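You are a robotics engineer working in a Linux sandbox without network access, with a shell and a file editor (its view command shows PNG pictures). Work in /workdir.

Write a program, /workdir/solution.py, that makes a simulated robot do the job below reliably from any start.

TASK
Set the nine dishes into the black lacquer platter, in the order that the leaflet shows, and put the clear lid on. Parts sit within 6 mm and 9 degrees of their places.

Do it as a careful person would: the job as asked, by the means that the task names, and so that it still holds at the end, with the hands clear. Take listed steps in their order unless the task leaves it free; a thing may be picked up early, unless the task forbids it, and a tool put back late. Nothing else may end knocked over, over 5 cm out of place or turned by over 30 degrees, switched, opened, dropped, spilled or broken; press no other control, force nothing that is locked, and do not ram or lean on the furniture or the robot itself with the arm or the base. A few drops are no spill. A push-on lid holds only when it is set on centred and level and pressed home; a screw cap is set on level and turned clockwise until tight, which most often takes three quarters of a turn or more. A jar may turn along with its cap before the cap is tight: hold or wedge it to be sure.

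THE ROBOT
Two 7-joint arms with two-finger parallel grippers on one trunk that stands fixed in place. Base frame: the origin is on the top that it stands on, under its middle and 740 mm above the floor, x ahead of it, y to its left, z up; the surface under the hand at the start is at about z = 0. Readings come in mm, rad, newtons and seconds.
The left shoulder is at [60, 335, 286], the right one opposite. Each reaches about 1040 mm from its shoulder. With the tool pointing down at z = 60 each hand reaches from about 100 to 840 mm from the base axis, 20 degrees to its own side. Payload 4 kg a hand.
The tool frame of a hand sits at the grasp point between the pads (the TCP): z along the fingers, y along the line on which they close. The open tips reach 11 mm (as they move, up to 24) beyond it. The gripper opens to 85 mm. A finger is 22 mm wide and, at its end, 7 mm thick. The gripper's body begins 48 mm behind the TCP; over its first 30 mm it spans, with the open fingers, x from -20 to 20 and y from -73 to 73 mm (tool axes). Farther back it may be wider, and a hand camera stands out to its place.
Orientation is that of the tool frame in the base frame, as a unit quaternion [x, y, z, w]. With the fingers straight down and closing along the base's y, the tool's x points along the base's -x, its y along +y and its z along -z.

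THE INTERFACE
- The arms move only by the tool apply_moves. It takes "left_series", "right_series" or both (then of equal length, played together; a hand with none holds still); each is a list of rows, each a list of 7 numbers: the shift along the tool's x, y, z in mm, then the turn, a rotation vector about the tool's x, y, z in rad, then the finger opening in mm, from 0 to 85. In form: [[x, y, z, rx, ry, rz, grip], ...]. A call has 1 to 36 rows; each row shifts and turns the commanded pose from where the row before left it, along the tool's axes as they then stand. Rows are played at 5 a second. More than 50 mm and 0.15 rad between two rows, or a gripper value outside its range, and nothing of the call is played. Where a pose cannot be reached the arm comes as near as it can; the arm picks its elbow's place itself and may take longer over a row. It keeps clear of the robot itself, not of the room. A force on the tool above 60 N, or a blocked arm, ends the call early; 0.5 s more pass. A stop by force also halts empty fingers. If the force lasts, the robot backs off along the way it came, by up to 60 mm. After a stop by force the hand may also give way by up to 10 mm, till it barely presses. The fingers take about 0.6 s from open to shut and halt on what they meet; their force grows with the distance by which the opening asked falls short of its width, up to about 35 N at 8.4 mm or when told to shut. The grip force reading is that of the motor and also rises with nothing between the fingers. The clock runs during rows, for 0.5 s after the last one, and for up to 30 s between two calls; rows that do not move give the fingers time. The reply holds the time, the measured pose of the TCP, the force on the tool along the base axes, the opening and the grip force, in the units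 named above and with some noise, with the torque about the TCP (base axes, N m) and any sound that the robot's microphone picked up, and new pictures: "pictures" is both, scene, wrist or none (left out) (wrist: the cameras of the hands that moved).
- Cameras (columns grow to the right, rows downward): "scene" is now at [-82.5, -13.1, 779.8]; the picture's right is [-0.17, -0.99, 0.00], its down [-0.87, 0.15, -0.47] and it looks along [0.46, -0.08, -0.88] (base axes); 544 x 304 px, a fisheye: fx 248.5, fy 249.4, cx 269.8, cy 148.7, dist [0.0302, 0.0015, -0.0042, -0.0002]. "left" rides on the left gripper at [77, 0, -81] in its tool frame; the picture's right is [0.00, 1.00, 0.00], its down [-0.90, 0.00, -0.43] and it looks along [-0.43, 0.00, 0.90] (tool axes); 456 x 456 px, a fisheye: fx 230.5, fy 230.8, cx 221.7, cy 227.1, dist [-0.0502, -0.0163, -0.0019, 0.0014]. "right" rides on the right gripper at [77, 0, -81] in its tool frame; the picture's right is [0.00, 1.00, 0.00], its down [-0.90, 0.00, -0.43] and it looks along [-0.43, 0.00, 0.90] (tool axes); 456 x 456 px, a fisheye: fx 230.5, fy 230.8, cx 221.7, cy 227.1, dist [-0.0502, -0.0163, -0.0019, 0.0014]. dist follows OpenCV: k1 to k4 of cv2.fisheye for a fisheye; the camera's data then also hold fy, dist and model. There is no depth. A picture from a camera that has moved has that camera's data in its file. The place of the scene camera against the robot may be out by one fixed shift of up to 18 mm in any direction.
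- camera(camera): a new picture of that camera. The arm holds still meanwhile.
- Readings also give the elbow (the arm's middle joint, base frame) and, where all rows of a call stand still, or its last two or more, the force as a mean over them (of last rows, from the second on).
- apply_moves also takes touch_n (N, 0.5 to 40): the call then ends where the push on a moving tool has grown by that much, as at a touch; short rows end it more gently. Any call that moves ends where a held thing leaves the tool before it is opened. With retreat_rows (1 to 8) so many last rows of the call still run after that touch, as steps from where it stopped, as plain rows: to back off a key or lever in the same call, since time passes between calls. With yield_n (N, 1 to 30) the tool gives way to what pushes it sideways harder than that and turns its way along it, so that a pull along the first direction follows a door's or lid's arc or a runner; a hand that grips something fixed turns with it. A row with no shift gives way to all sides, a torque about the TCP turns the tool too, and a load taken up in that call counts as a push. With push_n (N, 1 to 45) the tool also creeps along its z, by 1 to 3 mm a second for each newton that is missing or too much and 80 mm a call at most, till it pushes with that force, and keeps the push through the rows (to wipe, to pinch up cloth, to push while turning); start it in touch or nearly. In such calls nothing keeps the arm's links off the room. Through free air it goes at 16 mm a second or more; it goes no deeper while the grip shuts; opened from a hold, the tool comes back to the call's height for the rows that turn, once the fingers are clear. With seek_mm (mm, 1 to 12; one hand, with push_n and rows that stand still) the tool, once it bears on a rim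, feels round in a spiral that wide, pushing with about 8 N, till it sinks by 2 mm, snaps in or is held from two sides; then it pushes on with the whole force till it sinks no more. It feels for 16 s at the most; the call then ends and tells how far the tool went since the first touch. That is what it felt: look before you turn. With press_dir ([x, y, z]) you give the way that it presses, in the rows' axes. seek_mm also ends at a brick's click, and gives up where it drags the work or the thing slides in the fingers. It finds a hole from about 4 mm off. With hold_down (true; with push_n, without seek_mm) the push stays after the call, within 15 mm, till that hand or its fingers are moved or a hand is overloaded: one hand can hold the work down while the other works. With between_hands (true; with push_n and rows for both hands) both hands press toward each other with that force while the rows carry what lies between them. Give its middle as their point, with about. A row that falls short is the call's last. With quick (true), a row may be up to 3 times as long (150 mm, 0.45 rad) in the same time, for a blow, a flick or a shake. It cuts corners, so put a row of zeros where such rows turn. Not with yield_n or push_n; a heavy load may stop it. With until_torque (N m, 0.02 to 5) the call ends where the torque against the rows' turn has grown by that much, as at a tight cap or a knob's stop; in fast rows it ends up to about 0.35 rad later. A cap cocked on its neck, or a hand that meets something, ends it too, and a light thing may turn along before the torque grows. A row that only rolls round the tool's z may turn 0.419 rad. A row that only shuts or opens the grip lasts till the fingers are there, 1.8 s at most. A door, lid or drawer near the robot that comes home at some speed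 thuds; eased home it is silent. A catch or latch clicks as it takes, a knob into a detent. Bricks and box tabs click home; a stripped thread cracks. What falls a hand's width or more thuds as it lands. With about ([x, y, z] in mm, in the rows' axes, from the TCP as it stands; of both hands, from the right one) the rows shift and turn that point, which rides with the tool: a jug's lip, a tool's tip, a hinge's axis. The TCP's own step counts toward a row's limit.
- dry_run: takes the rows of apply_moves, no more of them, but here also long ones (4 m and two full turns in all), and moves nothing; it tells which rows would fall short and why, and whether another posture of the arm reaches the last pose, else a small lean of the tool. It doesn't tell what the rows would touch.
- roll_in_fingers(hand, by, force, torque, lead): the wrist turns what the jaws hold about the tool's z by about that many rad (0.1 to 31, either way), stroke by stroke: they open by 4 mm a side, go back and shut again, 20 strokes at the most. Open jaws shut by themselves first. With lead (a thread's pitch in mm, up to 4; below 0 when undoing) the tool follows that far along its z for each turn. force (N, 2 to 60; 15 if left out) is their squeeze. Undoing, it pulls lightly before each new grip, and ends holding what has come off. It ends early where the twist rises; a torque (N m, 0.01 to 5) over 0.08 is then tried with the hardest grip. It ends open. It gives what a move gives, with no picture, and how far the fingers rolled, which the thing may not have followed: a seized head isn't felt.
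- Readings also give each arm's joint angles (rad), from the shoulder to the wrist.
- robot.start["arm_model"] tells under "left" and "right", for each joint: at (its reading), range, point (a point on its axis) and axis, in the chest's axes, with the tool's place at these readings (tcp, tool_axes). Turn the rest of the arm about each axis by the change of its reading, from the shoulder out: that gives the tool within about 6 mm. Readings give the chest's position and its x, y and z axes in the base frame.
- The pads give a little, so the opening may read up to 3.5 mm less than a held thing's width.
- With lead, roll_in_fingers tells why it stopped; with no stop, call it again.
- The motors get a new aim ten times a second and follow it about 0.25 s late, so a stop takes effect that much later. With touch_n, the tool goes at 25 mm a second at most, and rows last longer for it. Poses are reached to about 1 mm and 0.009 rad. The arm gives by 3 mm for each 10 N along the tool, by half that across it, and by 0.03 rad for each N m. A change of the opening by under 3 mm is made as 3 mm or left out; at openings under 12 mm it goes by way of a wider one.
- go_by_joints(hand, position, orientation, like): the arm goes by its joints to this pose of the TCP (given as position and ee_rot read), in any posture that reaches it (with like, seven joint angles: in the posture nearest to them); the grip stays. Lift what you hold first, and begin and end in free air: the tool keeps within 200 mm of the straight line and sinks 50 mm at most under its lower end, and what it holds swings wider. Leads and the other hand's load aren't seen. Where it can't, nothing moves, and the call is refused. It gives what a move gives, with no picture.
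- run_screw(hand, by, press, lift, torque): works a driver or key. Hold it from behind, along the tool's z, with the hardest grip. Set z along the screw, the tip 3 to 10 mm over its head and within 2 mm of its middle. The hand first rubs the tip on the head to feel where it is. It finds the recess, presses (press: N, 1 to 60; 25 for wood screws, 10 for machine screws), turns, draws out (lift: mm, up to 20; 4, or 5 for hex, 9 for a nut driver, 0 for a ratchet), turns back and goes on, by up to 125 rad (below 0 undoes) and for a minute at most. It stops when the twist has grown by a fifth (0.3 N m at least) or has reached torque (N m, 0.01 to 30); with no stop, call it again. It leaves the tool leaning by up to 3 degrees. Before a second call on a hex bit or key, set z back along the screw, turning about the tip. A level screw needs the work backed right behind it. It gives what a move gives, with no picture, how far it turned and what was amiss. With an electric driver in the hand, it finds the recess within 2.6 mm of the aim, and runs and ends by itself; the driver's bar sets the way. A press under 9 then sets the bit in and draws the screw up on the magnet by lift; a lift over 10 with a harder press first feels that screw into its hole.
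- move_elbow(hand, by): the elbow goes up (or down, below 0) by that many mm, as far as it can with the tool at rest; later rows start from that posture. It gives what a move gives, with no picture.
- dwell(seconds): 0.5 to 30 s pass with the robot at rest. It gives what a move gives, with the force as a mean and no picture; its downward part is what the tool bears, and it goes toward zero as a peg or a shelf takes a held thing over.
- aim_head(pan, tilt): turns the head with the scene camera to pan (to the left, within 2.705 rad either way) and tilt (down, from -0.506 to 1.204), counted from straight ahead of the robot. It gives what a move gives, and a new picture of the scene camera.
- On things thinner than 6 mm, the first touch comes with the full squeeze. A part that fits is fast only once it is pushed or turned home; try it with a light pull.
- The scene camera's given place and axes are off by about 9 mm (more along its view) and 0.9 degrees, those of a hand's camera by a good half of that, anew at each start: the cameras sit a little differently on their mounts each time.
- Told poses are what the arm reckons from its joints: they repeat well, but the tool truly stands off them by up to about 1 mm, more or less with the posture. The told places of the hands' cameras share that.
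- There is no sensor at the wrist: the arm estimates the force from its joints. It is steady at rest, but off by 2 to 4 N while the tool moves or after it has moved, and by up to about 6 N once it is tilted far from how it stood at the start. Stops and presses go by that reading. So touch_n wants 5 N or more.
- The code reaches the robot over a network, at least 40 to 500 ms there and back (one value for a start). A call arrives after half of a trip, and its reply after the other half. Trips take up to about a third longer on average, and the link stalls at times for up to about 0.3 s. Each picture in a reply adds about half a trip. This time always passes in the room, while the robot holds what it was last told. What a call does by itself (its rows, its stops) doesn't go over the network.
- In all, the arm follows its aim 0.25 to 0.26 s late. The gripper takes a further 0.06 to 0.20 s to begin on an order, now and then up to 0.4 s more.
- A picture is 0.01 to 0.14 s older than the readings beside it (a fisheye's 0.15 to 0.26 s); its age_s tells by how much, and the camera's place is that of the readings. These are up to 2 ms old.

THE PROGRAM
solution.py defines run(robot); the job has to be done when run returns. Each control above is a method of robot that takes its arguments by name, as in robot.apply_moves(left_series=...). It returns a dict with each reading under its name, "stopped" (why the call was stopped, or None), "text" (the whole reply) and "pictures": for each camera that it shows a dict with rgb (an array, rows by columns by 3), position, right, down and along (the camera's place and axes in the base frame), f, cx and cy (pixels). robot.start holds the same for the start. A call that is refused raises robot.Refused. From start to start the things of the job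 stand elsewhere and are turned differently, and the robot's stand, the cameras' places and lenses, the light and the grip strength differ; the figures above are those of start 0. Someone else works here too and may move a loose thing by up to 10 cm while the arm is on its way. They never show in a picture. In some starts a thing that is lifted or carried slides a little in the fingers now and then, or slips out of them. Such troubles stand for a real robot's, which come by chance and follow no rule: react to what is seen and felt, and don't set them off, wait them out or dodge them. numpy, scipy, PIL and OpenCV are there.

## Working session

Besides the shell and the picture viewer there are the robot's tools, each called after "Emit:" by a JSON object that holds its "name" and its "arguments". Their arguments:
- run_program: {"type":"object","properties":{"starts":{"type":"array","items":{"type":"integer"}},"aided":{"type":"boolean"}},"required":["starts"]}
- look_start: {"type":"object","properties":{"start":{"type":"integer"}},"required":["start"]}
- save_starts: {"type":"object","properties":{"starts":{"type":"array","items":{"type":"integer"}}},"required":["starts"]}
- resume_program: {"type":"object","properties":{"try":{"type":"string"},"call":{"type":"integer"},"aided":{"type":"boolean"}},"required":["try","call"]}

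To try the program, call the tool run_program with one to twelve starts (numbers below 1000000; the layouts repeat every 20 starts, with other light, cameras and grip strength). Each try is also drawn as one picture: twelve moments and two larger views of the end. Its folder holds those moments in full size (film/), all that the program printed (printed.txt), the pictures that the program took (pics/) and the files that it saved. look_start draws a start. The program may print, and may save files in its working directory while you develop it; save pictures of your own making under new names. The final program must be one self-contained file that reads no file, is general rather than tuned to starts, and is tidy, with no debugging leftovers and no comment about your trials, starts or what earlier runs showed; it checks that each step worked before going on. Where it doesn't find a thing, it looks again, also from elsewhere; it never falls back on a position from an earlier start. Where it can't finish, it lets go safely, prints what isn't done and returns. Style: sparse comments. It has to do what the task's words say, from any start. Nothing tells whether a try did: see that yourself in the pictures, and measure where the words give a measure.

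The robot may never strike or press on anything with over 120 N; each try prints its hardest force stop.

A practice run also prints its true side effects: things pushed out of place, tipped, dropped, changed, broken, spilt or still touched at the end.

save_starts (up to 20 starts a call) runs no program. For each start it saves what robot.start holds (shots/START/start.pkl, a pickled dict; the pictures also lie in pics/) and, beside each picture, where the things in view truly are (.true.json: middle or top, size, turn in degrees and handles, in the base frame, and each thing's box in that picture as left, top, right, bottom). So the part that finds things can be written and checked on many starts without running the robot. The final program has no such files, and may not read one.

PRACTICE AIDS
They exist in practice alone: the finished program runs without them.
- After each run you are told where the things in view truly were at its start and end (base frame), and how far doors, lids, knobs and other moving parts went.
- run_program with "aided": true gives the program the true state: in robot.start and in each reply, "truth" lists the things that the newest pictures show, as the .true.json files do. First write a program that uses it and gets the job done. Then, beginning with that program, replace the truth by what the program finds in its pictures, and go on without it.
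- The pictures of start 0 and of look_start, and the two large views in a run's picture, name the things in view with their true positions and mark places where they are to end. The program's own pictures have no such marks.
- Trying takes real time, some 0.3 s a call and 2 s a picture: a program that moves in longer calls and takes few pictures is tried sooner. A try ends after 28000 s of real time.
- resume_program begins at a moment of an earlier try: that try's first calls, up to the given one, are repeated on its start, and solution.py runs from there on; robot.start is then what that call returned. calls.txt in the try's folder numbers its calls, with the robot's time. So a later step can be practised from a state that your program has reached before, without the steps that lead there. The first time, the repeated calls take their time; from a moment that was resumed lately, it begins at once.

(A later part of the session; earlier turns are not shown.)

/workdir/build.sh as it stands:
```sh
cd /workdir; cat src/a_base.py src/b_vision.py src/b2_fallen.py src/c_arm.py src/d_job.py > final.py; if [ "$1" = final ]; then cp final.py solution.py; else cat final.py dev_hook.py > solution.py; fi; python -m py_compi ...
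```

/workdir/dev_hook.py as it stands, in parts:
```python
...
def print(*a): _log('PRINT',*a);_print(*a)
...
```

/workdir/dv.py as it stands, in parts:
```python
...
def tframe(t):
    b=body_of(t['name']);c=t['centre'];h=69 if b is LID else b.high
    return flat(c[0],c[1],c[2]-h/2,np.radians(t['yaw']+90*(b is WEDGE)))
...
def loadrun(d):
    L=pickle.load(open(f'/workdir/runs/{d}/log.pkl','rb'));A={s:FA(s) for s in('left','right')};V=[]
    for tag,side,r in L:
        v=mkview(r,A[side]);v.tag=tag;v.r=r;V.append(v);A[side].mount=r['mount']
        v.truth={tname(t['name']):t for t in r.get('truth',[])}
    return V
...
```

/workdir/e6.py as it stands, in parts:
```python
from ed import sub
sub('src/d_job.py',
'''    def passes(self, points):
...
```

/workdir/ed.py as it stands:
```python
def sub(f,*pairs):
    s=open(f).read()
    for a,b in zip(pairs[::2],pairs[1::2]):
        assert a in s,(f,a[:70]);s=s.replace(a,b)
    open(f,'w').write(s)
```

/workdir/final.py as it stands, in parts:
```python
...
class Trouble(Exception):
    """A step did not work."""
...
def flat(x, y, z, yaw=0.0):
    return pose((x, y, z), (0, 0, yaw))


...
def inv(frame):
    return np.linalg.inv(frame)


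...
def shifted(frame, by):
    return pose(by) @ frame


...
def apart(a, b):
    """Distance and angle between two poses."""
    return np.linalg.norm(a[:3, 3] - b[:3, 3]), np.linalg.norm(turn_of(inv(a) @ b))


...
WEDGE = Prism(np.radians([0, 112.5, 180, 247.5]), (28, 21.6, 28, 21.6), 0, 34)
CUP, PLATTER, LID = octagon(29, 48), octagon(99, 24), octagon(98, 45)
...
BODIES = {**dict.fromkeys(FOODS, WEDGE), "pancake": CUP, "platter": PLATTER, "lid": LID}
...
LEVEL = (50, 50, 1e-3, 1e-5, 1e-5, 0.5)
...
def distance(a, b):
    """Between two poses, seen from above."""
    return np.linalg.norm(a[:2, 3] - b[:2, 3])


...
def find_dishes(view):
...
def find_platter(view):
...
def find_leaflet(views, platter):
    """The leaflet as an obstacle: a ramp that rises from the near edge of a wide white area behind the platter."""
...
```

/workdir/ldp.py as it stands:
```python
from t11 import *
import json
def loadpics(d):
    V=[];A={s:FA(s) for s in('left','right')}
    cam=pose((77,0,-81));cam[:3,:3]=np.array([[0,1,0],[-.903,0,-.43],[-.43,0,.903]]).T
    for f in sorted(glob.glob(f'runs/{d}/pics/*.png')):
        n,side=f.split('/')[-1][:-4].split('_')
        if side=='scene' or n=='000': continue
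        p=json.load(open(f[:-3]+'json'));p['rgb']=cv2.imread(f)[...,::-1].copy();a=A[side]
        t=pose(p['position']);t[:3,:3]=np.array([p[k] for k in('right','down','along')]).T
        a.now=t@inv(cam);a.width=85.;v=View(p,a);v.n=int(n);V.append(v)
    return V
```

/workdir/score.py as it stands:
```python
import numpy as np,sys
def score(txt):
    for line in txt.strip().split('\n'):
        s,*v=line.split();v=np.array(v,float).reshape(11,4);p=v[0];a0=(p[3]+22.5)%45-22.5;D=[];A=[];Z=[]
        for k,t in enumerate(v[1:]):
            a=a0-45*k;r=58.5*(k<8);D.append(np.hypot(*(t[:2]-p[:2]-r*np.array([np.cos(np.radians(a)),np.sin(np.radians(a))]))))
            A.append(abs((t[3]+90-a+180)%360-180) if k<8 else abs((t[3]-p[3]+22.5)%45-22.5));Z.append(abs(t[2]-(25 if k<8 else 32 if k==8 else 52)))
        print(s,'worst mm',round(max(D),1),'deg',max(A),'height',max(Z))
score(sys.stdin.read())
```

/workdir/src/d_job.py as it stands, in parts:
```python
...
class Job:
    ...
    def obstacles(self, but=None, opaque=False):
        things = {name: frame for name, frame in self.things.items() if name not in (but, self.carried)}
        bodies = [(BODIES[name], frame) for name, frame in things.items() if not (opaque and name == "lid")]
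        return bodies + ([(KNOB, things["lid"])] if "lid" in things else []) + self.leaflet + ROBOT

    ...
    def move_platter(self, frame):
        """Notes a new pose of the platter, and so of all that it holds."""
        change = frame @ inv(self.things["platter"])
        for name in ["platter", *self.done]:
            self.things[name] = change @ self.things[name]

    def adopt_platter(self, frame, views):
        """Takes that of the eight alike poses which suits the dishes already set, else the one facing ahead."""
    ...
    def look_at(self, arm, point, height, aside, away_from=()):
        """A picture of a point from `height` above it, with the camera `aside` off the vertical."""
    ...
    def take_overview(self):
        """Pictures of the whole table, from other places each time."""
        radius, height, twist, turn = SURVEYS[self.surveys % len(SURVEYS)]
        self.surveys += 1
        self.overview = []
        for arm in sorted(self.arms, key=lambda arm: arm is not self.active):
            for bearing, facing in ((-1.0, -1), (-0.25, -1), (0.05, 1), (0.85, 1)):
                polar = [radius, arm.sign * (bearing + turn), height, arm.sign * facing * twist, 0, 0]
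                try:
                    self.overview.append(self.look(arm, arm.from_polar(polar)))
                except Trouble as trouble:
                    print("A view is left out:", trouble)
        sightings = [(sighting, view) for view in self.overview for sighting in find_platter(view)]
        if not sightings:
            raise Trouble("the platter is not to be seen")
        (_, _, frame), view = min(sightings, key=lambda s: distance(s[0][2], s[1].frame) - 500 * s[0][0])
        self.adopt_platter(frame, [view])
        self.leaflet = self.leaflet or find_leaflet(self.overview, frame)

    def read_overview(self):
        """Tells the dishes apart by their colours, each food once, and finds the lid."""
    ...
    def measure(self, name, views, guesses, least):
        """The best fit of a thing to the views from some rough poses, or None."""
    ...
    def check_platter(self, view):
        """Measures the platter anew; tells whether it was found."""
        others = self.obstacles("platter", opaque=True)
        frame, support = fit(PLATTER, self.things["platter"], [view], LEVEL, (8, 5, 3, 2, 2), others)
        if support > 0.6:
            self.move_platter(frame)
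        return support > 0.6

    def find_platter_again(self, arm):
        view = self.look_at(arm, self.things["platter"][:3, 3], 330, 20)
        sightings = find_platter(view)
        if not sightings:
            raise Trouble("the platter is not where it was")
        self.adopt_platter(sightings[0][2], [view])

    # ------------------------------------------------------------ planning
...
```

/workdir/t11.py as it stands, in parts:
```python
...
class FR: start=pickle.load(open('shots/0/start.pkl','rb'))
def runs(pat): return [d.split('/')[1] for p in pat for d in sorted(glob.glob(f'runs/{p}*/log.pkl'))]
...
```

```bash
cd /workdir; python - <<'E'
from ed import sub
sub('src/d_job.py','''        """Measures the platter anew; tells whether it was found."""
        others = self.obstacles("platter", opaque=True)
        frame, support = fit(PLATTER, self.things["platter"], [view], LEVEL, (8, 5, 3, 2, 2), others)
        if support > 0.6:
            self.move_platter(frame)
        return support > 0.6

    def find_platter_again(self, arm):
        view = self.look_at(arm, self.things["platter"][:3, 3], 330, 20)
        sightings = find_platter(view)
        if not sightings:
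            raise Trouble("the platter is not where it was")
        self.adopt_platter(sightings[0][2], [view])
''','''        """Measures the platter anew, by its rim or else by the dishes that hide it; tells whether it was found."""
        others = self.obstacles("platter", opaque=True)
        frame, support = fit(PLATTER, self.things["platter"], [view], LEVEL, (8, 5, 3, 2, 2), others)
        if support < 0.6:
            found = {name: self.measure(name, [view], [self.things[name]], 0.6) for name in self.done}
            shifts = [(at - self.things[name])[:2, 3] for name, at in found.items() if at is not None]
            if len(shifts) < 4:
                return False
            frame = shifted(self.things["platter"], (*np.median(shifts, 0), 0))
        self.move_platter(frame)
        return True

    def find_platter_again(self, arm):
        view = self.look_at(arm, self.things["platter"][:3, 3], 330, 20)
        by_dishes = [frame @ inv(self.things[name]) @ self.things["platter"] for _, name, frame in find_dishes(view)
                     if name in self.done and BODIES[name] is WEDGE]
        frames = [frame for _, _, frame in find_platter(view)]
        frames += [frame for frame in by_dishes if sum(distance(frame, other) < 12 for other in by_dishes) > 2]
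        if not frames:
            raise Trouble("the platter is not where it was")
        self.adopt_platter(frames[0], [view])
''','''        if not sightings:
            raise Trouble("the platter is not to be seen")
        (_, _, frame), view = min(sightings, key=lambda s: distance(s[0][2], s[1].frame) - 500 * s[0][0])
        self.adopt_platter(frame, [view])
        self.leaflet = self.leaflet or find_leaflet(self.overview, frame)
''','''        if sightings:
            (_, _, frame), view = min(sightings, key=lambda s: distance(s[0][2], s[1].frame) - 500 * s[0][0])
            self.adopt_platter(frame, [view])
        elif not self.done:
            raise Trouble("the platter is not to be seen")
        self.leaflet = self.leaflet or find_leaflet(self.overview, self.things["platter"])
''')
E
cat > t27.py <<'E'
from t11 import *
import sys
_f=fit
def norim(body,*a,**k):
    r=_f(body,*a,**k);return (r[0],0.) if body is PLATTER else r
for d in runs(['026','027']):
    V=loadrun(d);row=[]
    for v in V[-9:]:
        if not v.tag.startswith(('recheck','hover lid','hover pan')): continue
        T=tframe(v.truth['platter']);res=[]
        for rim in (1,0):
            j=Job(FR);j.things=dict(v.r['things']);j.done=list(v.r['done']);j.carried=v.r['carried'];j.move_platter(shifted(j.things['platter'],(2.5,-2,0)))
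            fit=_f if rim else norim;t=time.time();ok=j.check_platter(v);res.append(f"{int(ok)} {distance(j.things['platter'],T):.1f}")
        fit=_f;s=f"{v.tag[:9]} rim {res[0]} dishes {res[1]} {time.time()-t:.1f}s"
        if v.tag.startswith('recheck'):
            j=Job(FR);j.things=dict(v.r['things']);j.done=list(v.r['done']);p=j.things['platter'];j.move_platter(shifted(p,(40,-70,0))@flat(0,0,0,.3));j.look_at=lambda *a:v
            try: j.find_platter_again(None);s+=' again %.1f %.2f'%apart(j.things['platter'],p)
            except Trouble: s+=' again FAIL'
        row.append(s)
    print(d,' | '.join(row))
V=None
E
python t27.py; cat > t28.py <<'E'
from ldp import *
V=loadpics('028_start119');j=Job(FR);j.things['platter']=flat(382,263,0,-.31)
for k,lo in ((1,0),(2,185),(3,255),(4,320)):
    j.surveys=k;j.overview=[v for v in V if v.n>lo and v.tool[2,3]>222][:8];j.things.pop('egg white',None);j.read_overview()
    print(k,j.things['egg white'][:2,3].round() if 'egg white' in j.things else None,len(j.things))
E
python t28.py
```

```text
026_start108 hover pan rim 1 0.6 dishes 1 0.6 0.0s | recheck  rim 1 0.9 dishes 1 0.9 0.0s again 1.5 0.00 | hover lid rim 1 0.7 dishes 1 0.7 0.0s
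026_start48 hover pan rim 1 1.3 dishes 1 1.3 0.0s | recheck  rim 1 0.6 dishes 1 0.6 0.0s again 3.4 0.01 | hover lid rim 1 0.5 dishes 1 0.5 0.0s
026_start7 hover pan rim 1 1.2 dishes 1 1.2 0.0s | recheck  rim 1 0.8 dishes 1 0.8 0.0s again 4.9 0.00 | hover lid rim 1 1.0 dishes 1 1.0 0.0s
027_start108 hover pan rim 1 1.0 dishes 1 1.0 0.1s | recheck  rim 1 0.6 dishes 1 0.6 0.0s again 4.3 0.01 | hover lid rim 1 0.7 dishes 1 0.7 0.0s
027_start27 hover pan rim 1 0.4 dishes 1 0.4 0.0s | recheck  rim 1 0.2 dishes 1 0.2 0.0s again 2.0 0.00 | hover lid rim 1 0.2 dishes 1 0.2 0.0s
027_start7 hover pan rim 1 1.3 dishes 1 1.3 0.0s | recheck  rim 1 1.3 dishes 1 1.3 0.0s again 3.1 0.00 | hover lid rim 1 1.1 dishes 1 1.1 0.0s
1 None 10
2 [224. 697.] 11
3 [226. 693.] 11
4 [227. 698.] 11
```

```bash
cd /workdir; sed -i 's/^import sys$/import sys,t11/; s/            fit=_f if rim else norim/            t11.fit=_f if rim else norim/; s/        fit=_f;s=/        t11.fit=_f;s=/' t27.py; python t27.py; sh build.sh final; awk 'length>120' final.py; cmp solution.py final.py && echo clean
```

```text
026_start108 hover pan rim 1 0.6 dishes 1 0.5 0.4s | recheck  rim 1 0.9 dishes 1 1.0 0.5s again 1.5 0.00 | hover lid rim 1 0.7 dishes 1 1.4 0.4s
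026_start48 hover pan rim 1 1.3 dishes 1 1.2 0.4s | recheck  rim 1 0.6 dishes 1 0.5 0.5s again 3.4 0.01 | hover lid rim 1 0.5 dishes 1 0.8 0.4s
026_start7 hover pan rim 1 1.2 dishes 1 0.8 0.4s | recheck  rim 1 0.8 dishes 1 1.0 0.5s again 4.9 0.00 | hover lid rim 1 1.0 dishes 1 0.3 0.5s
027_start108 hover pan rim 1 1.0 dishes 1 0.7 0.4s | recheck  rim 1 0.6 dishes 1 1.5 0.5s again 4.3 0.01 | hover lid rim 1 0.7 dishes 1 1.5 0.5s
027_start27 hover pan rim 1 0.4 dishes 1 1.3 0.5s | recheck  rim 1 0.2 dishes 1 0.5 0.5s again 2.0 0.00 | hover lid rim 1 0.2 dishes 1 0.5 0.5s
027_start7 hover pan rim 1 1.3 dishes 1 1.0 0.5s | recheck  rim 1 1.3 dishes 1 1.3 0.5s again 3.1 0.00 | hover lid rim 1 1.1 dishes 1 1.0 0.5s
clean
```

Emit:
{"name": "run_program", "arguments": {"starts": [139,132,127,128,126,120,121,124,135,137]}}

```text
start 139: the program ran to its end; ended at 675 s after 353 calls; force stops 0; side effects: none; picture: runs/029_start139/film.png
truly, at the start (base frame, mm): lacquer platter middle [381.0, 263.0, 12.0], turned -108.0 degrees; carrot dish middle [299.0, 515.0, 25.0], turned -51.0 degrees; cucumber dish middle [265.0, -136.0, 25.0], turned -87.0 degrees; egg white dish middle [224.0, 696.0, 24.0], turned 99.0 degrees; beef dish middle [407.0, 457.0, 25.0], turned 162.0 degrees; pickled radish dish middle [255.0, -22.0, 25.0], turned 6.0 degrees; egg yolk dish middle [144.0, 567.0, 17.0], turned -22.0 degrees; mushroom dish middle [442.0, 643.0, 25.0], turned -116.0 degrees; red cabbage dish middle [327.0, 702.0, 23.0], turned -155.0 degrees; pancake dish middle [116.0, 93.0, 24.0], turned 155.0 degrees; platter lid middle [412.0, -88.0, 43.0], turned -88.0 degrees; second platter board middle [368.0, -37.0, 4.0], turned -87.0 degrees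; platter leaflet middle [632.0, 249.0, 133.0], turned -90.0 degrees; first platter board middle [360.0, 555.0, 4.0], turned -90.0 degrees
truly, at the end (base frame, mm): lacquer platter middle [382.0, 263.0, 12.0], turned -108.0 degrees; carrot dish middle [438.0, 245.0, 25.0], turned -109.0 degrees; cucumber dish middle [409.0, 210.0, 25.0], turned -154.0 degrees; egg white dish middle [364.0, 207.0, 25.0], turned 162.0 degrees; beef dish middle [330.0, 235.0, 25.0], turned 117.0 degrees; pickled radish dish middle [326.0, 281.0, 25.0], turned 72.0 degrees; egg yolk dish middle [356.0, 316.0, 25.0], turned 27.0 degrees; mushroom dish middle [400.0, 319.0, 25.0], turned -18.0 degrees; red cabbage dish middle [434.0, 290.0, 25.0], turned -63.0 degrees; pancake dish middle [383.0, 262.0, 32.0], turned 116.0 degrees; platter lid middle [383.0, 263.0, 52.0], turned -63.0 degrees; first platter board middle [360.0, 555.0, 4.0], turned -90.0 degrees
The platter is filled and its lid is on.

start 132: the program ran to its end; ended at 781 s after 385 calls; force stops 0; side effects: none; picture: runs/029_start132/film.png
truly, at the start (base frame, mm): lacquer platter middle [285.0, -16.0, 12.0], turned 76.0 degrees; carrot dish middle [385.0, 240.0, 25.0], turned -83.0 degrees; cucumber dish middle [246.0, -459.0, 25.0], turned 29.0 degrees; egg white dish middle [228.0, 350.0, 24.0], turned 88.0 degrees; beef dish middle [478.0, 187.0, 25.0], turned 54.0 degrees; pickled radish dish middle [246.0, -243.0, 25.0], turned -101.0 degrees; egg yolk dish middle [235.0, 203.0, 25.0], turned -111.0 degrees; mushroom dish middle [489.0, 376.0, 25.0], turned 154.0 degrees; red cabbage dish middle [366.0, 386.0, 25.0], turned 108.0 degrees; pancake dish middle [258.0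, -334.0, 32.0], turned -90.0 degrees; platter lid middle [409.0, -333.0, 43.0], turned -90.0 degrees; first platter board middle [374.0, 267.0, 4.0], turned -93.0 degrees; platter leaflet middle [635.0, -40.0, 133.0], turned -90.0 degrees; second platter board middle [366.0, -333.0, 4.0], turned -90.0 degrees
truly, at the end (base frame, mm): lacquer platter middle [285.0, -17.0, 12.0], turned 76.0 degrees; carrot dish middle [342.0, -31.0, 25.0], turned -104.0 degrees; cucumber dish middle [316.0, -67.0, 25.0], turned -149.0 degrees; egg white dish middle [271.0, -74.0, 25.0], turned 166.0 degrees; beef dish middle [234.0, -46.0, 25.0], turned 121.0 degrees; pickled radish dish middle [227.0, -2.0, 25.0], turned 76.0 degrees; egg yolk dish middle [254.0, 34.0, 25.0], turned 31.0 degrees; mushroom dish middle [299.0, 41.0, 25.0], turned -14.0 degrees; red cabbage dish middle [335.0, 13.0, 25.0], turned -59.0 degrees; pancake dish middle [285.0, -17.0, 32.0], turned -105.0 degrees; platter lid middle [285.0, -16.0, 52.0], turned -14.0 degrees
The platter is filled and its lid is on.

start 127: the program ran to its end; ended at 764 s after 399 calls; force stops 0; side effects: none; picture: runs/029_start127/film.png
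truly, at the start (base frame, mm): lacquer platter middle [282.0, -51.0, 12.0], turned -176.0 degrees; carrot dish middle [362.0, 213.0, 25.0], turned -87.0 degrees; cucumber dish middle [232.0, -421.0, 25.0], turned -101.0 degrees; egg white dish middle [114.0, 232.0, 17.0], turned 0.0 degrees; beef dish middle [459.0, 167.0, 25.0], turned 41.0 degrees; pickled radish dish middle [230.0, -215.0, 24.0], turned 68.0 degrees; egg yolk dish middle [195.0, 334.0, 21.0], turned -14.0 degrees; mushroom dish middle [439.0, 357.0, 25.0], turned -54.0 degrees; red cabbage dish middle [355.0, 333.0, 25.0], turned -87.0 degrees; pancake dish middle [250.0, -330.0, 32.0], turned -101.0 degrees; platter lid middle [398.0, -360.0, 43.0], turned -101.0 degrees; platter leaflet middle [635.0, -40.0, 133.0], turned -90.0 degrees; second platter board middle [356.0, -351.0, 4.0], turned -101.0 degrees; first platter board middle [359.0, 273.0, 4.0], turned -87.0 degrees
truly, at the end (base frame, mm): lacquer platter middle [284.0, -51.0, 12.0], turned -176.0 degrees; carrot dish middle [342.0, -47.0, 25.0], turned -86.0 degrees; cucumber dish middle [328.0, -90.0, 25.0], turned -131.0 degrees; egg white dish middle [288.0, -110.0, 25.0], turned -176.0 degrees; beef dish middle [246.0, -96.0, 25.0], turned 139.0 degrees; pickled radish dish middle [225.0, -56.0, 25.0], turned 94.0 degrees; egg yolk dish middle [240.0, -13.0, 25.0], turned 49.0 degrees; mushroom dish middle [281.0, 7.0, 25.0], turned 4.0 degrees; red cabbage dish middle [323.0, -7.0, 25.0], turned -41.0 degrees; pancake dish middle [284.0, -51.0, 32.0], turned -86.0 degrees; platter lid middle [284.0, -51.0, 52.0], turned -41.0 degrees; second platter board middle [356.0, -351.0, 4.0], turned -101.0 degrees
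Trying again: the carrot has moved
The platter is filled and its lid is on.

start 128: the program ran to its end; ended at 821 s after 464 calls; force stops 0; side effects: none; picture: runs/029_start128/film.png
truly, at the start (base frame, mm): lacquer platter middle [293.0, 26.0, 12.0], turned -15.0 degrees; carrot dish middle [343.0, 266.0, 25.0], turned -174.0 degrees; cucumber dish middle [236.0, -438.0, 17.0], turned -114.0 degrees; egg white dish middle [188.0, 419.0, 17.0], turned 10.0 degrees; beef dish middle [510.0, 277.0, 23.0], turned 103.0 degrees; pickled radish dish middle [148.0, -178.0, 17.0], turned 1.0 degrees; egg yolk dish middle [124.0, 224.0, 17.0], turned 29.0 degrees; mushroom dish middle [472.0, 383.0, 25.0], turned 172.0 degrees; red cabbage dish middle [356.0, 360.0, 25.0], turned -91.0 degrees; pancake dish middle [255.0, -289.0, 32.0], turned 76.0 degrees; platter lid middle [418.0, -282.0, 43.0], turned -91.0 degrees; first platter board middle [355.0, 300.0, 4.0], turned -91.0 degrees; second platter board middle [375.0, -281.0, 4.0], turned -91.0 degrees; platter leaflet middle [635.0, 10.0, 133.0], turned -90.0 degrees
truly, at the end (base frame, mm): lacquer platter middle [295.0, 26.0, 12.0], turned -15.0 degrees; carrot dish middle [352.0, 11.0, 25.0], turned -105.0 degrees; cucumber dish middle [325.0, -25.0, 25.0], turned -150.0 degrees; egg white dish middle [281.0, -30.0, 25.0], turned 165.0 degrees; beef dish middle [245.0, -4.0, 25.0], turned 120.0 degrees; pickled radish dish middle [238.0, 40.0, 25.0], turned 75.0 degrees; egg yolk dish middle [266.0, 77.0, 25.0], turned 31.0 degrees; mushroom dish middle [310.0, 83.0, 25.0], turned -15.0 degrees; red cabbage dish middle [346.0, 55.0, 25.0], turned -59.0 degrees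; pancake dish middle [297.0, 26.0, 32.0], turned 165.0 degrees; platter lid middle [295.0, 26.0, 52.0], turned -14.0 degrees
The platter is filled and its lid is on.

start 126: the program ran to its end; ended at 710 s after 376 calls; force stops 0; side effects: none; picture: runs/029_start126/film.png
truly, at the start (base frame, mm): lacquer platter middle [330.0, -242.0, 12.0], turned -88.0 degrees; carrot dish middle [392.0, -71.0, 25.0], turned 178.0 degrees; cucumber dish middle [238.0, -655.0, 25.0], turned 176.0 degrees; egg white dish middle [266.0, -57.0, 25.0], turned -90.0 degrees; beef dish middle [469.0, 20.0, 25.0], turned 47.0 degrees; pickled radish dish middle [257.0, -466.0, 25.0], turned -10.0 degrees; egg yolk dish middle [124.0, -13.0, 17.0], turned -19.0 degrees; mushroom dish middle [410.0, 201.0, 22.0], turned -120.0 degrees; red cabbage dish middle [371.0, 72.0, 25.0], turned -59.0 degrees; pancake dish middle [144.0, -454.0, 24.0], turned 133.0 degrees; platter lid middle [422.0, -502.0, 43.0], turned -90.0 degrees; first platter board middle [360.0, 55.0, 4.0], turned -90.0 degrees; second platter board middle [360.0, -535.0, 4.0], turned -90.0 degrees; platter leaflet middle [635.0, -240.0, 133.0], turned -90.0 degrees
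truly, at the end (base frame, mm): lacquer platter middle [330.0, -242.0, 12.0], turned -88.0 degrees; carrot dish middle [389.0, -240.0, 25.0], turned -88.0 degrees; cucumber dish middle [373.0, -281.0, 25.0], turned -133.0 degrees; egg white dish middle [333.0, -300.0, 25.0], turned -178.0 degrees; beef dish middle [290.0, -285.0, 25.0], turned 137.0 degrees; pickled radish dish middle [272.0, -243.0, 25.0], turned 92.0 degrees; egg yolk dish middle [287.0, -201.0, 25.0], turned 47.0 degrees; mushroom dish middle [329.0, -183.0, 25.0], turned 2.0 degrees; red cabbage dish middle [371.0, -199.0, 25.0], turned -43.0 degrees; pancake dish middle [331.0, -243.0, 32.0], turned 136.0 degrees; platter lid middle [330.0, -242.0, 52.0], turned -42.0 degrees; second platter board middle [360.0, -535.0, 4.0], turned -90.0 degrees
Trying again: the red cabbage has moved
The platter is filled and its lid is on.

start 120: the program ran to its end; ended at 854 s after 417 calls; force stops 0; side effects: none; picture: runs/029_start120/film.png
truly, at the start (base frame, mm): lacquer platter middle [317.0, -90.0, 12.0], turned 2.0 degrees; carrot dish middle [394.0, 279.0, 25.0], turned 161.0 degrees; cucumber dish middle [278.0, -472.0, 25.0], turned -174.0 degrees; egg white dish middle [56.0, 219.0, 17.0], turned -86.0 degrees; beef dish middle [505.0, 243.0, 25.0], turned 60.0 degrees; pickled radish dish middle [238.0, -276.0, 25.0], turned -89.0 degrees; egg yolk dish middle [146.0, 156.0, 17.0], turned 18.0 degrees; mushroom dish middle [324.0, 401.0, 23.0], turned -174.0 degrees; red cabbage dish middle [451.0, 376.0, 25.0], turned 176.0 degrees; pancake dish middle [239.0, -369.0, 32.0], turned -89.0 degrees; platter lid middle [462.0, -432.0, 41.0], turned -172.0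 degrees; second platter board middle [347.0, -368.0, 4.0], turned -89.0 degrees; first platter board middle [360.0, 255.0, 4.0], turned -90.0 degrees; platter leaflet middle [635.0, -40.0, 133.0], turned -90.0 degrees
truly, at the end (base frame, mm): lacquer platter middle [318.0, -90.0, 12.0], turned 2.0 degrees; carrot dish middle [377.0, -87.0, 25.0], turned -88.0 degrees; cucumber dish middle [362.0, -128.0, 25.0], turned -133.0 degrees; egg white dish middle [321.0, -149.0, 25.0], turned -178.0 degrees; beef dish middle [279.0, -134.0, 25.0], turned 137.0 degrees; pickled radish dish middle [260.0, -91.0, 25.0], turned 93.0 degrees; egg yolk dish middle [275.0, -50.0, 25.0], turned 48.0 degrees; mushroom dish middle [315.0, -31.0, 25.0], turned 2.0 degrees; red cabbage dish middle [359.0, -47.0, 25.0], turned -42.0 degrees; pancake dish middle [319.0, -91.0, 32.0], turned -43.0 degrees; platter lid middle [319.0, -89.0, 52.0], turned -88.0 degrees; second platter board middle [347.0, -368.0, 4.0], turned -89.0 degrees
Trying again: the cucumber has moved
Trying again: the mushroom slipped out
The platter is filled and its lid is on.

start 121: the program ran to its end; ended at 788 s after 381 calls; force stops 0; side effects: none; picture: runs/029_start121/film.png
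truly, at the start (base frame, mm): lacquer platter middle [278.0, 56.0, 12.0], turned 89.0 degrees; carrot dish middle [222.0, 204.0, 22.0], turned -13.0 degrees; cucumber dish middle [255.0, -308.0, 25.0], turned -93.0 degrees; egg white dish middle [202.0, 430.0, 23.0], turned 26.0 degrees; beef dish middle [469.0, 254.0, 25.0], turned -174.0 degrees; pickled radish dish middle [265.0, -122.0, 25.0], turned -93.0 degrees; egg yolk dish middle [282.0, 332.0, 25.0], turned -45.0 degrees; mushroom dish middle [490.0, 468.0, 25.0], turned 105.0 degrees; red cabbage dish middle [358.0, 481.0, 25.0], turned -113.0 degrees; pancake dish middle [108.0, -156.0, 24.0], turned -128.0 degrees; platter lid middle [411.0, -223.0, 43.0], turned -93.0 degrees; first platter board middle [360.0, 355.0, 4.0], turned -90.0 degrees; platter leaflet middle [635.0, 60.0, 133.0], turned -90.0 degrees; second platter board middle [368.0, -221.0, 4.0], turned -93.0 degrees
truly, at the end (base frame, mm): lacquer platter middle [279.0, 56.0, 12.0], turned 89.0 degrees; carrot dish middle [338.0, 55.0, 25.0], turned -90.0 degrees; cucumber dish middle [320.0, 14.0, 25.0], turned -136.0 degrees; egg white dish middle [279.0, -2.0, 25.0], turned 179.0 degrees; beef dish middle [237.0, 14.0, 25.0], turned 134.0 degrees; pickled radish dish middle [220.0, 57.0, 25.0], turned 90.0 degrees; egg yolk dish middle [239.0, 98.0, 25.0], turned 45.0 degrees; mushroom dish middle [281.0, 115.0, 25.0], turned -1.0 degrees; red cabbage dish middle [322.0, 96.0, 25.0], turned -46.0 degrees; pancake dish middle [280.0, 55.0, 32.0], turned -91.0 degrees; platter lid middle [280.0, 55.0, 52.0], turned -91.0 degrees; first platter board middle [360.0, 355.0, 4.0], turned -90.0 degrees
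The platter is filled and its lid is on.

start 124: the program ran to its end; ended at 1153 s after 551 calls; force stops 0; side effects: none; picture: runs/029_start124/film.png
truly, at the start (base frame, mm): lacquer platter middle [274.0, 45.0, 12.0], turned 174.0 degrees; carrot dish middle [331.0, 226.0, 25.0], turned -93.0 degrees; cucumber dish middle [195.0, -390.0, 23.0], turned -169.0 degrees; egg white dish middle [213.0, 374.0, 25.0], turned 144.0 degrees; beef dish middle [457.0, 235.0, 25.0], turned -18.0 degrees; pickled radish dish middle [261.0, -172.0, 25.0], turned 165.0 degrees; egg yolk dish middle [221.0, 241.0, 25.0], turned -15.0 degrees; mushroom dish middle [461.0, 445.0, 25.0], turned -143.0 degrees; red cabbage dish middle [352.0, 362.0, 25.0], turned 130.0 degrees; pancake dish middle [239.0, -248.0, 32.0], turned -98.0 degrees; platter lid middle [436.0, -360.0, 41.0], turned -129.0 degrees; platter leaflet middle [635.0, 88.0, 133.0], turned -90.0 degrees; second platter board middle [346.0, -264.0, 4.0], turned -98.0 degrees; first platter board middle [352.0, 338.0, 4.0], turned -89.0 degrees
truly, at the end (base frame, mm): lacquer platter middle [274.0, 46.0, 12.0], turned 174.0 degrees; carrot dish middle [332.0, 39.0, 25.0], turned -96.0 degrees; cucumber dish middle [311.0, 1.0, 25.0], turned -141.0 degrees; egg white dish middle [267.0, -13.0, 25.0], turned 174.0 degrees; beef dish middle [228.0, 9.0, 25.0], turned 129.0 degrees; pickled radish dish middle [215.0, 52.0, 25.0], turned 84.0 degrees; egg yolk dish middle [237.0, 92.0, 25.0], turned 39.0 degrees; mushroom dish middle [279.0, 104.0, 25.0], turned -6.0 degrees; red cabbage dish middle [320.0, 82.0, 25.0], turned -51.0 degrees; pancake dish middle [275.0, 46.0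, 32.0], turned -96.0 degrees; platter lid middle [274.0, 46.0, 52.0], turned -97.0 degrees; first platter board middle [352.0, 338.0, 4.0], turned -89.0 degrees
Trying again: the carrot slipped out
Trying again: the mushroom is not where it was
Trying again: the red cabbage met a neighbour
Trying again: the red cabbage met a neighbour
Trying again: the lid slipped out
The platter is filled and its lid is on.

start 135: the program ran to its end; ended at 756 s after 374 calls; force stops 0; side effects: none; picture: runs/029_start135/film.png
truly, at the start (base frame, mm): lacquer platter middle [349.0, 26.0, 12.0], turned 174.0 degrees; carrot dish middle [383.0, 280.0, 25.0], turned 92.0 degrees; cucumber dish middle [228.0, -395.0, 21.0], turned 30.0 degrees; egg white dish middle [216.0, 493.0, 25.0], turned -146.0 degrees; beef dish middle [485.0, 265.0, 25.0], turned 92.0 degrees; pickled radish dish middle [122.0, -136.0, 17.0], turned -3.0 degrees; egg yolk dish middle [254.0, 221.0, 25.0], turned -20.0 degrees; mushroom dish middle [484.0, 432.0, 25.0], turned -58.0 degrees; red cabbage dish middle [328.0, 398.0, 25.0], turned 121.0 degrees; pancake dish middle [245.0, -277.0, 32.0], turned 139.0 degrees; platter lid middle [428.0, -295.0, 43.0], turned -19.0 degrees; first platter board middle [360.0, 355.0, 4.0], turned -90.0 degrees; second platter board middle [360.0, -235.0, 4.0], turned -90.0 degrees; platter leaflet middle [636.0, 64.0, 133.0], turned -90.0 degrees
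truly, at the end (base frame, mm): lacquer platter middle [350.0, 25.0, 12.0], turned 175.0 degrees; carrot dish middle [409.0, 19.0, 25.0], turned -95.0 degrees; cucumber dish middle [388.0, -19.0, 25.0], turned -140.0 degrees; egg white dish middle [347.0, -33.0, 25.0], turned 175.0 degrees; beef dish middle [306.0, -13.0, 25.0], turned 130.0 degrees; pickled radish dish middle [291.0, 29.0, 25.0], turned 85.0 degrees; egg yolk dish middle [313.0, 71.0, 25.0], turned 40.0 degrees; mushroom dish middle [356.0, 83.0, 25.0], turned -5.0 degrees; red cabbage dish middle [396.0, 62.0, 25.0], turned -50.0 degrees; pancake dish middle [350.0, 24.0, 32.0], turned 175.0 degrees; platter lid middle [350.0, 26.0, 52.0], turned -5.0 degrees; first platter board middle [360.0, 355.0, 4.0], turned -90.0 degrees
The platter is filled and its lid is on.

start 137: the program ran to its end; ended at 944 s after 456 calls; force stops 0; side effects: none; picture: runs/029_start137/film.png
truly, at the start (base frame, mm): lacquer platter middle [287.0, 260.0, 12.0], turned 39.0 degrees; carrot dish middle [360.0, 495.0, 25.0], turned -90.0 degrees; cucumber dish middle [150.0, -186.0, 17.0], turned 70.0 degrees; egg white dish middle [85.0, 542.0, 17.0], turned 20.0 degrees; beef dish middle [469.0, 474.0, 25.0], turned -132.0 degrees; pickled radish dish middle [257.0, 41.0, 25.0], turned -90.0 degrees; egg yolk dish middle [258.0, 459.0, 25.0], turned -109.0 degrees; mushroom dish middle [513.0, 606.0, 23.0], turned 106.0 degrees; red cabbage dish middle [327.0, 668.0, 25.0], turned 21.0 degrees; pancake dish middle [116.0, 53.0, 24.0], turned -9.0 degrees; platter lid middle [407.0, -52.0, 43.0], turned -90.0 degrees; second platter board middle [364.0, -52.0, 4.0], turned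 -90.0 degrees; first platter board middle [360.0, 555.0, 4.0], turned -90.0 degrees; platter leaflet middle [628.0, 254.0, 133.0], turned -89.0 degrees
truly, at the end (base frame, mm): lacquer platter middle [288.0, 261.0, 12.0], turned 39.0 degrees; carrot dish middle [347.0, 255.0, 25.0], turned -96.0 degrees; cucumber dish middle [326.0, 216.0, 25.0], turned -141.0 degrees; egg white dish middle [283.0, 202.0, 25.0], turned 174.0 degrees; beef dish middle [244.0, 223.0, 25.0], turned 129.0 degrees; pickled radish dish middle [230.0, 267.0, 25.0], turned 84.0 degrees; egg yolk dish middle [251.0, 307.0, 25.0], turned 40.0 degrees; mushroom dish middle [295.0, 319.0, 25.0], turned -6.0 degrees; red cabbage dish middle [334.0, 297.0, 25.0], turned -51.0 degrees; pancake dish middle [288.0, 262.0, 32.0], turned -7.0 degrees; platter lid middle [288.0, 261.0, 52.0], turned -50.0 degrees; first platter board middle [360.0, 555.0, 4.0], turned -90.0 degrees
The platter is filled and its lid is on.
```

```bash
cd /workdir; cp solution.py solution_v3.py; python score.py <<'E'
139 382 263 12 -108 438 245 25 -109 409 210 25 -154 364 207 25 162 330 235 25 117 326 281 25 72 356 316 25 27 400 319 25 -18 434 290 25 -63 383 262 32 116 383 263 52 -63
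132 285 -17 12 76 342 -31 25 -104 316 -67 25 -149 271 -74 25 166 234 -46 25 121 227 -2 25 76 254 34 25 31 299 41 25 -14 335 13 25 -59 285 -17 32 -105 285 -16 52 -14
127 284 -51 12 -176 342 -47 25 -86 328 -90 25 -131 288 -110 25 -176 246 -96 25 139 225 -56 25 94 240 -13 25 49 281 7 25 4 323 -7 25 -41 284 -51 32 -86 284 -51 52 -41
128 295 26 12 -15 352 11 25 -105 325 -25 25 -150 281 -30 25 165 245 -4 25 120 238 40 25 75 266 77 25 31 310 83 25 -15 346 55 25 -59 297 26 32 165 295 26 52 -14
126 330 -242 12 -88 389 -240 25 -88 373 -281 25 -133 333 -300 25 -178 290 -285 25 137 272 -243 25 92 287 -201 25 47 329 -183 25 2 371 -199 25 -43 331 -243 32 136 330 -242 52 -42
120 318 -90 12 2 377 -87 25 -88 362 -128 25 -133 321 -149 25 -178 279 -134 25 137 260 -91 25 93 275 -50 25 48 315 -31 25 2 359 -47 25 -42 319 -91 32 -43 319 -89 52 -88
121 279 56 12 89 338 55 25 -90 320 14 25 -136 279 -2 25 179 237 14 25 134 220 57 25 90 239 98 25 45 281 115 25 -1 322 96 25 -46 280 55 32 -91 280 55 52 -91
124 274 46 12 174 332 39 25 -96 311 1 25 -141 267 -13 25 174 228 9 25 129 215 52 25 84 237 92 25 39 279 104 25 -6 320 82 25 -51 275 46 32 -96 274 46 52 -97
135 350 25 12 175 409 19 25 -95 388 -19 25 -140 347 -33 25 175 306 -13 25 130 291 29 25 85 313 71 25 40 356 83 25 -5 396 62 25 -50 350 24 32 175 350 26 52 -5
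137 288 261 12 39 347 255 25 -96 326 216 25 -141 283 202 25 174 244 223 25 129 230 267 25 84 251 307 25 40 295 319 25 -6 334 297 25 -51 288 262 32 -7 288 261 52 -50
E
grep -n -i "stop\|touch" runs/029_start124/calls.txt | head -3; awk '$4=="camera"{printf "%s(%d) ",$1,$2}' runs/029_start124/calls.txt | cut -d' ' -f45-; python - <<'E'
import cv2,glob,numpy as np
fs=sorted(glob.glob('runs/029_start124/pics/*_left.png')+glob.glob('runs/029_start124/pics/*_right.png'))
print(len(fs),[f.split('/')[-1][:5] for f in fs[55:]])
sel=fs[-41:-17]
ims=[]
for f in sel:
    im=cv2.resize(cv2.imread(f)[30:400,43:413],(250,250),interpolation=cv2.INTER_AREA);cv2.putText(im,f.split('/')[-1][:-4],(4,16),0,.55,(255,0,0),2);ims.append(im)
cv2.imwrite('v/x124.png',np.vstack([np.hstack(ims[i:i+6]) for i in range(0,len(ims),6)]))
E
```

```text
139 worst mm 1.4 deg 1.0 height 0.0
132 worst mm 1.5 deg 1.0 height 0.0
127 worst mm 1.1 deg 0.0 height 0.0
128 worst mm 2.0 deg 1.0 height 0.0
126 worst mm 1.4 deg 1.0 height 0.0
120 worst mm 2.3 deg 1.0 height 0.0
121 worst mm 1.4 deg 1.0 height 0.0
124 worst mm 1.2 deg 1.0 height 0.0
135 worst mm 2.1 deg 0.0 height 0.0
137 worst mm 1.9 deg 1.0 height 0.0
219(457) 231(473) 234(477) 237(486) 244(508) 250(518) 262(534) 265(538) 268(546) 275(567) 281(577) 293(593) 296(596) 299(600) 302(607) 306(617) 309(624) 312(639) 315(646) 318(651) 321(657) 328(689) 331(694) 335(704) 338(709) 344(724) 347(729) 351(739) 354(744) 357(770) 360(780) 364(786) 371(805) 383(821) 386(826) 389(835) 393(842) 400(858) 406(866) 413(877) 416(886) 420(894) 426(903) 432(911) 439(923) 442(932) 446(940) 452(950) 464(966) 471(984) 474(993) 482(1020) 488(1030) 498(1045) 504(1060) 507(1068) 510(1075) 514(1085) 524(1099) 527(1105) 531(1114) 537(1125) 548(1142) 
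109 ['312_r', '319_r', '331_r', '334_r', '337_r', '341_r', '345_r', '348_r', '352_r', '355_r', '358_r', '361_r', '369_r', '372_r', '376_r', '380_r', '386_l', '389_l', '393_l', '396_l', '400_l', '403_l', '407_l', '414_l', '427_l', '430_l', '433_l', '437_l', '445_l', '451_l', '458_l', '461_l', '465_l', '472_l', '478_l', '485_l', '488_l', '492_l', '498_l', '511_l', '518_r', '521_r', '530_l', '536_l', '546_l', '553_r', '556_r', '559_r', '563_r', '573_r', '576_r', '580_r', '587_r', '598_r']
```

View /workdir/v/x124.png

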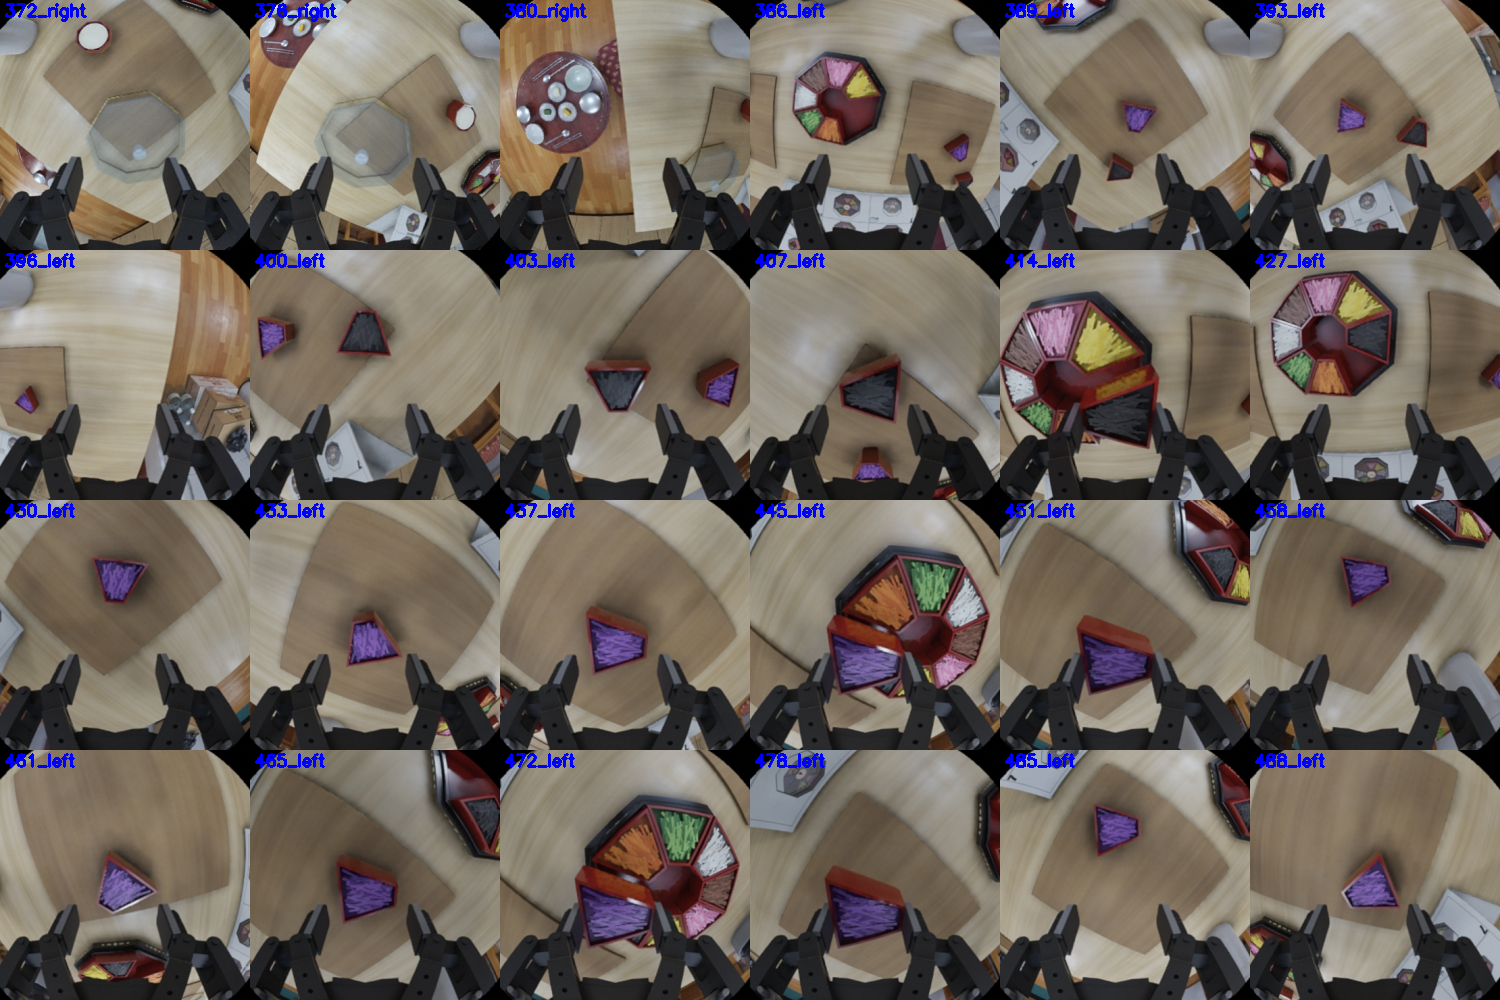

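```bash
cd /workdir; sh build.sh; echo built
```

```text
built
```

Emit:
{"name": "run_program", "arguments": {"starts": [124], "aided": true}}

```text
start 124: the program ran to its end; ended at 816 s after 403 calls; force stops 0; side effects: none; picture: runs/030_start124/film.png
truly, at the start (base frame, mm): lacquer platter middle [274.0, 45.0, 12.0], turned 174.0 degrees; carrot dish middle [331.0, 226.0, 25.0], turned -93.0 degrees; cucumber dish middle [195.0, -390.0, 23.0], turned -169.0 degrees; egg white dish middle [213.0, 374.0, 25.0], turned 144.0 degrees; beef dish middle [457.0, 235.0, 25.0], turned -18.0 degrees; pickled radish dish middle [261.0, -172.0, 25.0], turned 165.0 degrees; egg yolk dish middle [221.0, 241.0, 25.0], turned -15.0 degrees; mushroom dish middle [461.0, 445.0, 25.0], turned -143.0 degrees; red cabbage dish middle [352.0, 362.0, 25.0], turned 130.0 degrees; pancake dish middle [239.0, -248.0, 32.0], turned -98.0 degrees; platter lid middle [436.0, -360.0, 41.0], turned -129.0 degrees; platter leaflet middle [635.0, 88.0, 133.0], turned -90.0 degrees; second platter board middle [346.0, -264.0, 4.0], turned -98.0 degrees; first platter board middle [352.0, 338.0, 4.0], turned -89.0 degrees
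truly, at the end (base frame, mm): lacquer platter middle [274.0, 46.0, 12.0], turned 174.0 degrees; carrot dish middle [332.0, 39.0, 25.0], turned -96.0 degrees; cucumber dish middle [312.0, 0.0, 25.0], turned -141.0 degrees; egg white dish middle [267.0, -13.0, 25.0], turned 174.0 degrees; beef dish middle [228.0, 9.0, 25.0], turned 129.0 degrees; pickled radish dish middle [215.0, 51.0, 25.0], turned 84.0 degrees; egg yolk dish middle [237.0, 92.0, 25.0], turned 39.0 degrees; mushroom dish middle [280.0, 104.0, 25.0], turned -6.0 degrees; red cabbage dish middle [320.0, 82.0, 25.0], turned -51.0 degrees; pancake dish middle [274.0, 45.0, 32.0], turned -96.0 degrees; platter lid middle [274.0, 46.0, 52.0], turned -96.0 degrees; first platter board middle [352.0, 338.0, 4.0], turned -89.0 degrees
Trying again: the cucumber slipped out
The platter is filled and its lid is on.
clock 815.5 pics 72
```

```bash
cd /workdir; cp solution_v3.py solution.py; d=$(ls -d runs/*_start124 | tail -1); echo $d; grep -E "PRINT|calibrate " $d/debug.txt | grep -v "pic " | cut -c1-150; n=$(grep -n "choose red cabbage" $d/debug.txt | head -1 | cut -d: -f1); sed -n "$((n-1)),$((n+75))p" $d/debug.txt | grep -v "  fit \|pic " | cut -c1-190 | head -36
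```

```text
runs/030_start124
 111.7 calibrate right [-2.3  2.2  5.7] [  5.8   1.8 -13.5]  ERR [-0.8  0.6  0. ] -0.0 tilt 0 (0.4s)
 146.6 calibrate left [ 2.7  2.6 -3.1] [-0.8  1.3  7. ]  ERR [-0.8  0.8 -0. ] -0.2 tilt 0 (0.5s)
 250.2 PRINT Trying again: the cucumber slipped out
 804.9 PRINT The platter is filled and its lid is on.
 626.4 locate red cabbage [351.8 361.9   9.6] yaw -139.4 tilt 0.0 ERR [-0.2 -0.1  1.6] 0.6 tilt 0 (3.1s)
 626.4 choose red cabbage left direct=True w56 cost 3.4 lean 0.00 take [293.31, 0.1, 50.6, 2.18, -0.0, 0.0] leave [359.69, -0.77, 49.5, -0.12, -0.0, 0.0] (0.3s)
 637.2    # 316 left 8 {'touch_n': 9} [351.1, 361.8, 49.8] F [-0.2, -0.2, -0.3] w 66.7 0.0  
 640.0 pick red cabbage w 55.9 [351.5 361.5   9. ] yaw -139.5 tilt 0.0 ERR [ -0.5   0.5 -13. ] 0.5 tilt 0 (0.6s)
 651.0   hold change [ 0.1  1.8 -0.2] [ 0.  -0.  -0.2]  ERR [-0.5  1.2  0.4] -0.1 tilt 0
 651.0 hover platter [273.7  45.6  -0. ] yaw -6.0 tilt 0.0 ERR [-0.3 -0.4 -0. ] -0.0 tilt 0 (0.3s)
 654.8    # 325 left 8 {'touch_n': 9} [323.4, 83.4, 67.9] F [0.6, -1.3, -0.7] w 55.9 33.1  
 656.0    # 326 left 3 {'touch_n': 9} [320.2, 80.1, 68.3] F [0.8, -0.4, -0.9] w 55.9 33.4  
 658.3    # 327 left 8 {'touch_n': 9} [320.1, 80.0, 52.8] F [1.3, -0.9, -0.6] w 55.9 32.5  
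 659.6    # 328 left 3 {'touch_n': 9} [320.7, 81.3, 53.6] F [-0.1, 0.7, -2.4] w 55.9 33.2  
 661.8    # 329 left 10 {'touch_n': 6} [320.8, 81.2, 50.1] F [1.4, 0.9, 0.0] w 55.9 32.9 stopped in row 8 (left hand): TOUCH 
 661.8   let go at [ 0.8 -0.2  0.4] yaw -0.1 tilt 0.3
 667.3 confirm red cabbage True off [ 0.5 -1.3  0.2] yaw 0.0 tilt 0.9 ERR [-0.2 -0.1  0.7] 0.1 tilt 0 (0.1s)
 689.5 locate pancake [ 268.4 -312.5    8.7] yaw 33.3 tilt 0.0 ERR [0.4 0.5 0.7] 0.3 tilt 0 (2.8s)
 699.0 choose pancake left direct=True w58 cost 4.2 lean 0.00 take [677.33, -1.26, 65.25, 0.27, 0.0, 0.0] leave [357.14, -0.93, 65.02, 0.04, -0.0, -0.0] (2.2s)
 714.1    # 351 left 8 {'touch_n': 9} [267.6, -311.6, 66.3] F [-0.1, 0.9, 0.0] w 68.1 0.1  
 716.9 pick pancake w 58.0 [ 267.5 -312.     9.3] yaw 33.8 tilt 0.0 ERR [ -0.5   1.  -11.7] -0.2 tilt 0 (0.7s)
 721.6   hold change [ 0.  -0.  -0.3] [0.  0.  0.3]  ERR [-0.5  0.3  1.3] 0.1 tilt 0
 721.6 hover platter [273.3  46.1  -0. ] yaw -5.8 tilt 0.0 ERR [-0.7  0.1 -0. ] 0.2 tilt 0 (0.3s)
 724.2    # 359 left 2 {'touch_n': 9} [272.5, 46.3, 103.3] F [-0.5, -0.8, -1.6] w 58.0 33.4  
 728.5    # 360 left 18 {'touch_n': 9} [272.6, 46.1, 69.0] F [0.6, -2.5, -1.1] w 58.0 33.6  
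 730.7    # 361 left 10 {'touch_n': 6} [273.1, 46.1, 66.2] F [0.0, -2.4, -0.7] w 58.0 33.1 stopped in row 7 (left hand): TOUCH 
 730.7   let go at [ 0.  -0.2  0.9] yaw 45.0 tilt 0.3
 735.9 confirm pancake True off [1.2 0.8 1.4] yaw -0.4 tilt 1.8 ERR [-0.   1.2  1.8] -0.3 tilt 0 (0.2s)
```

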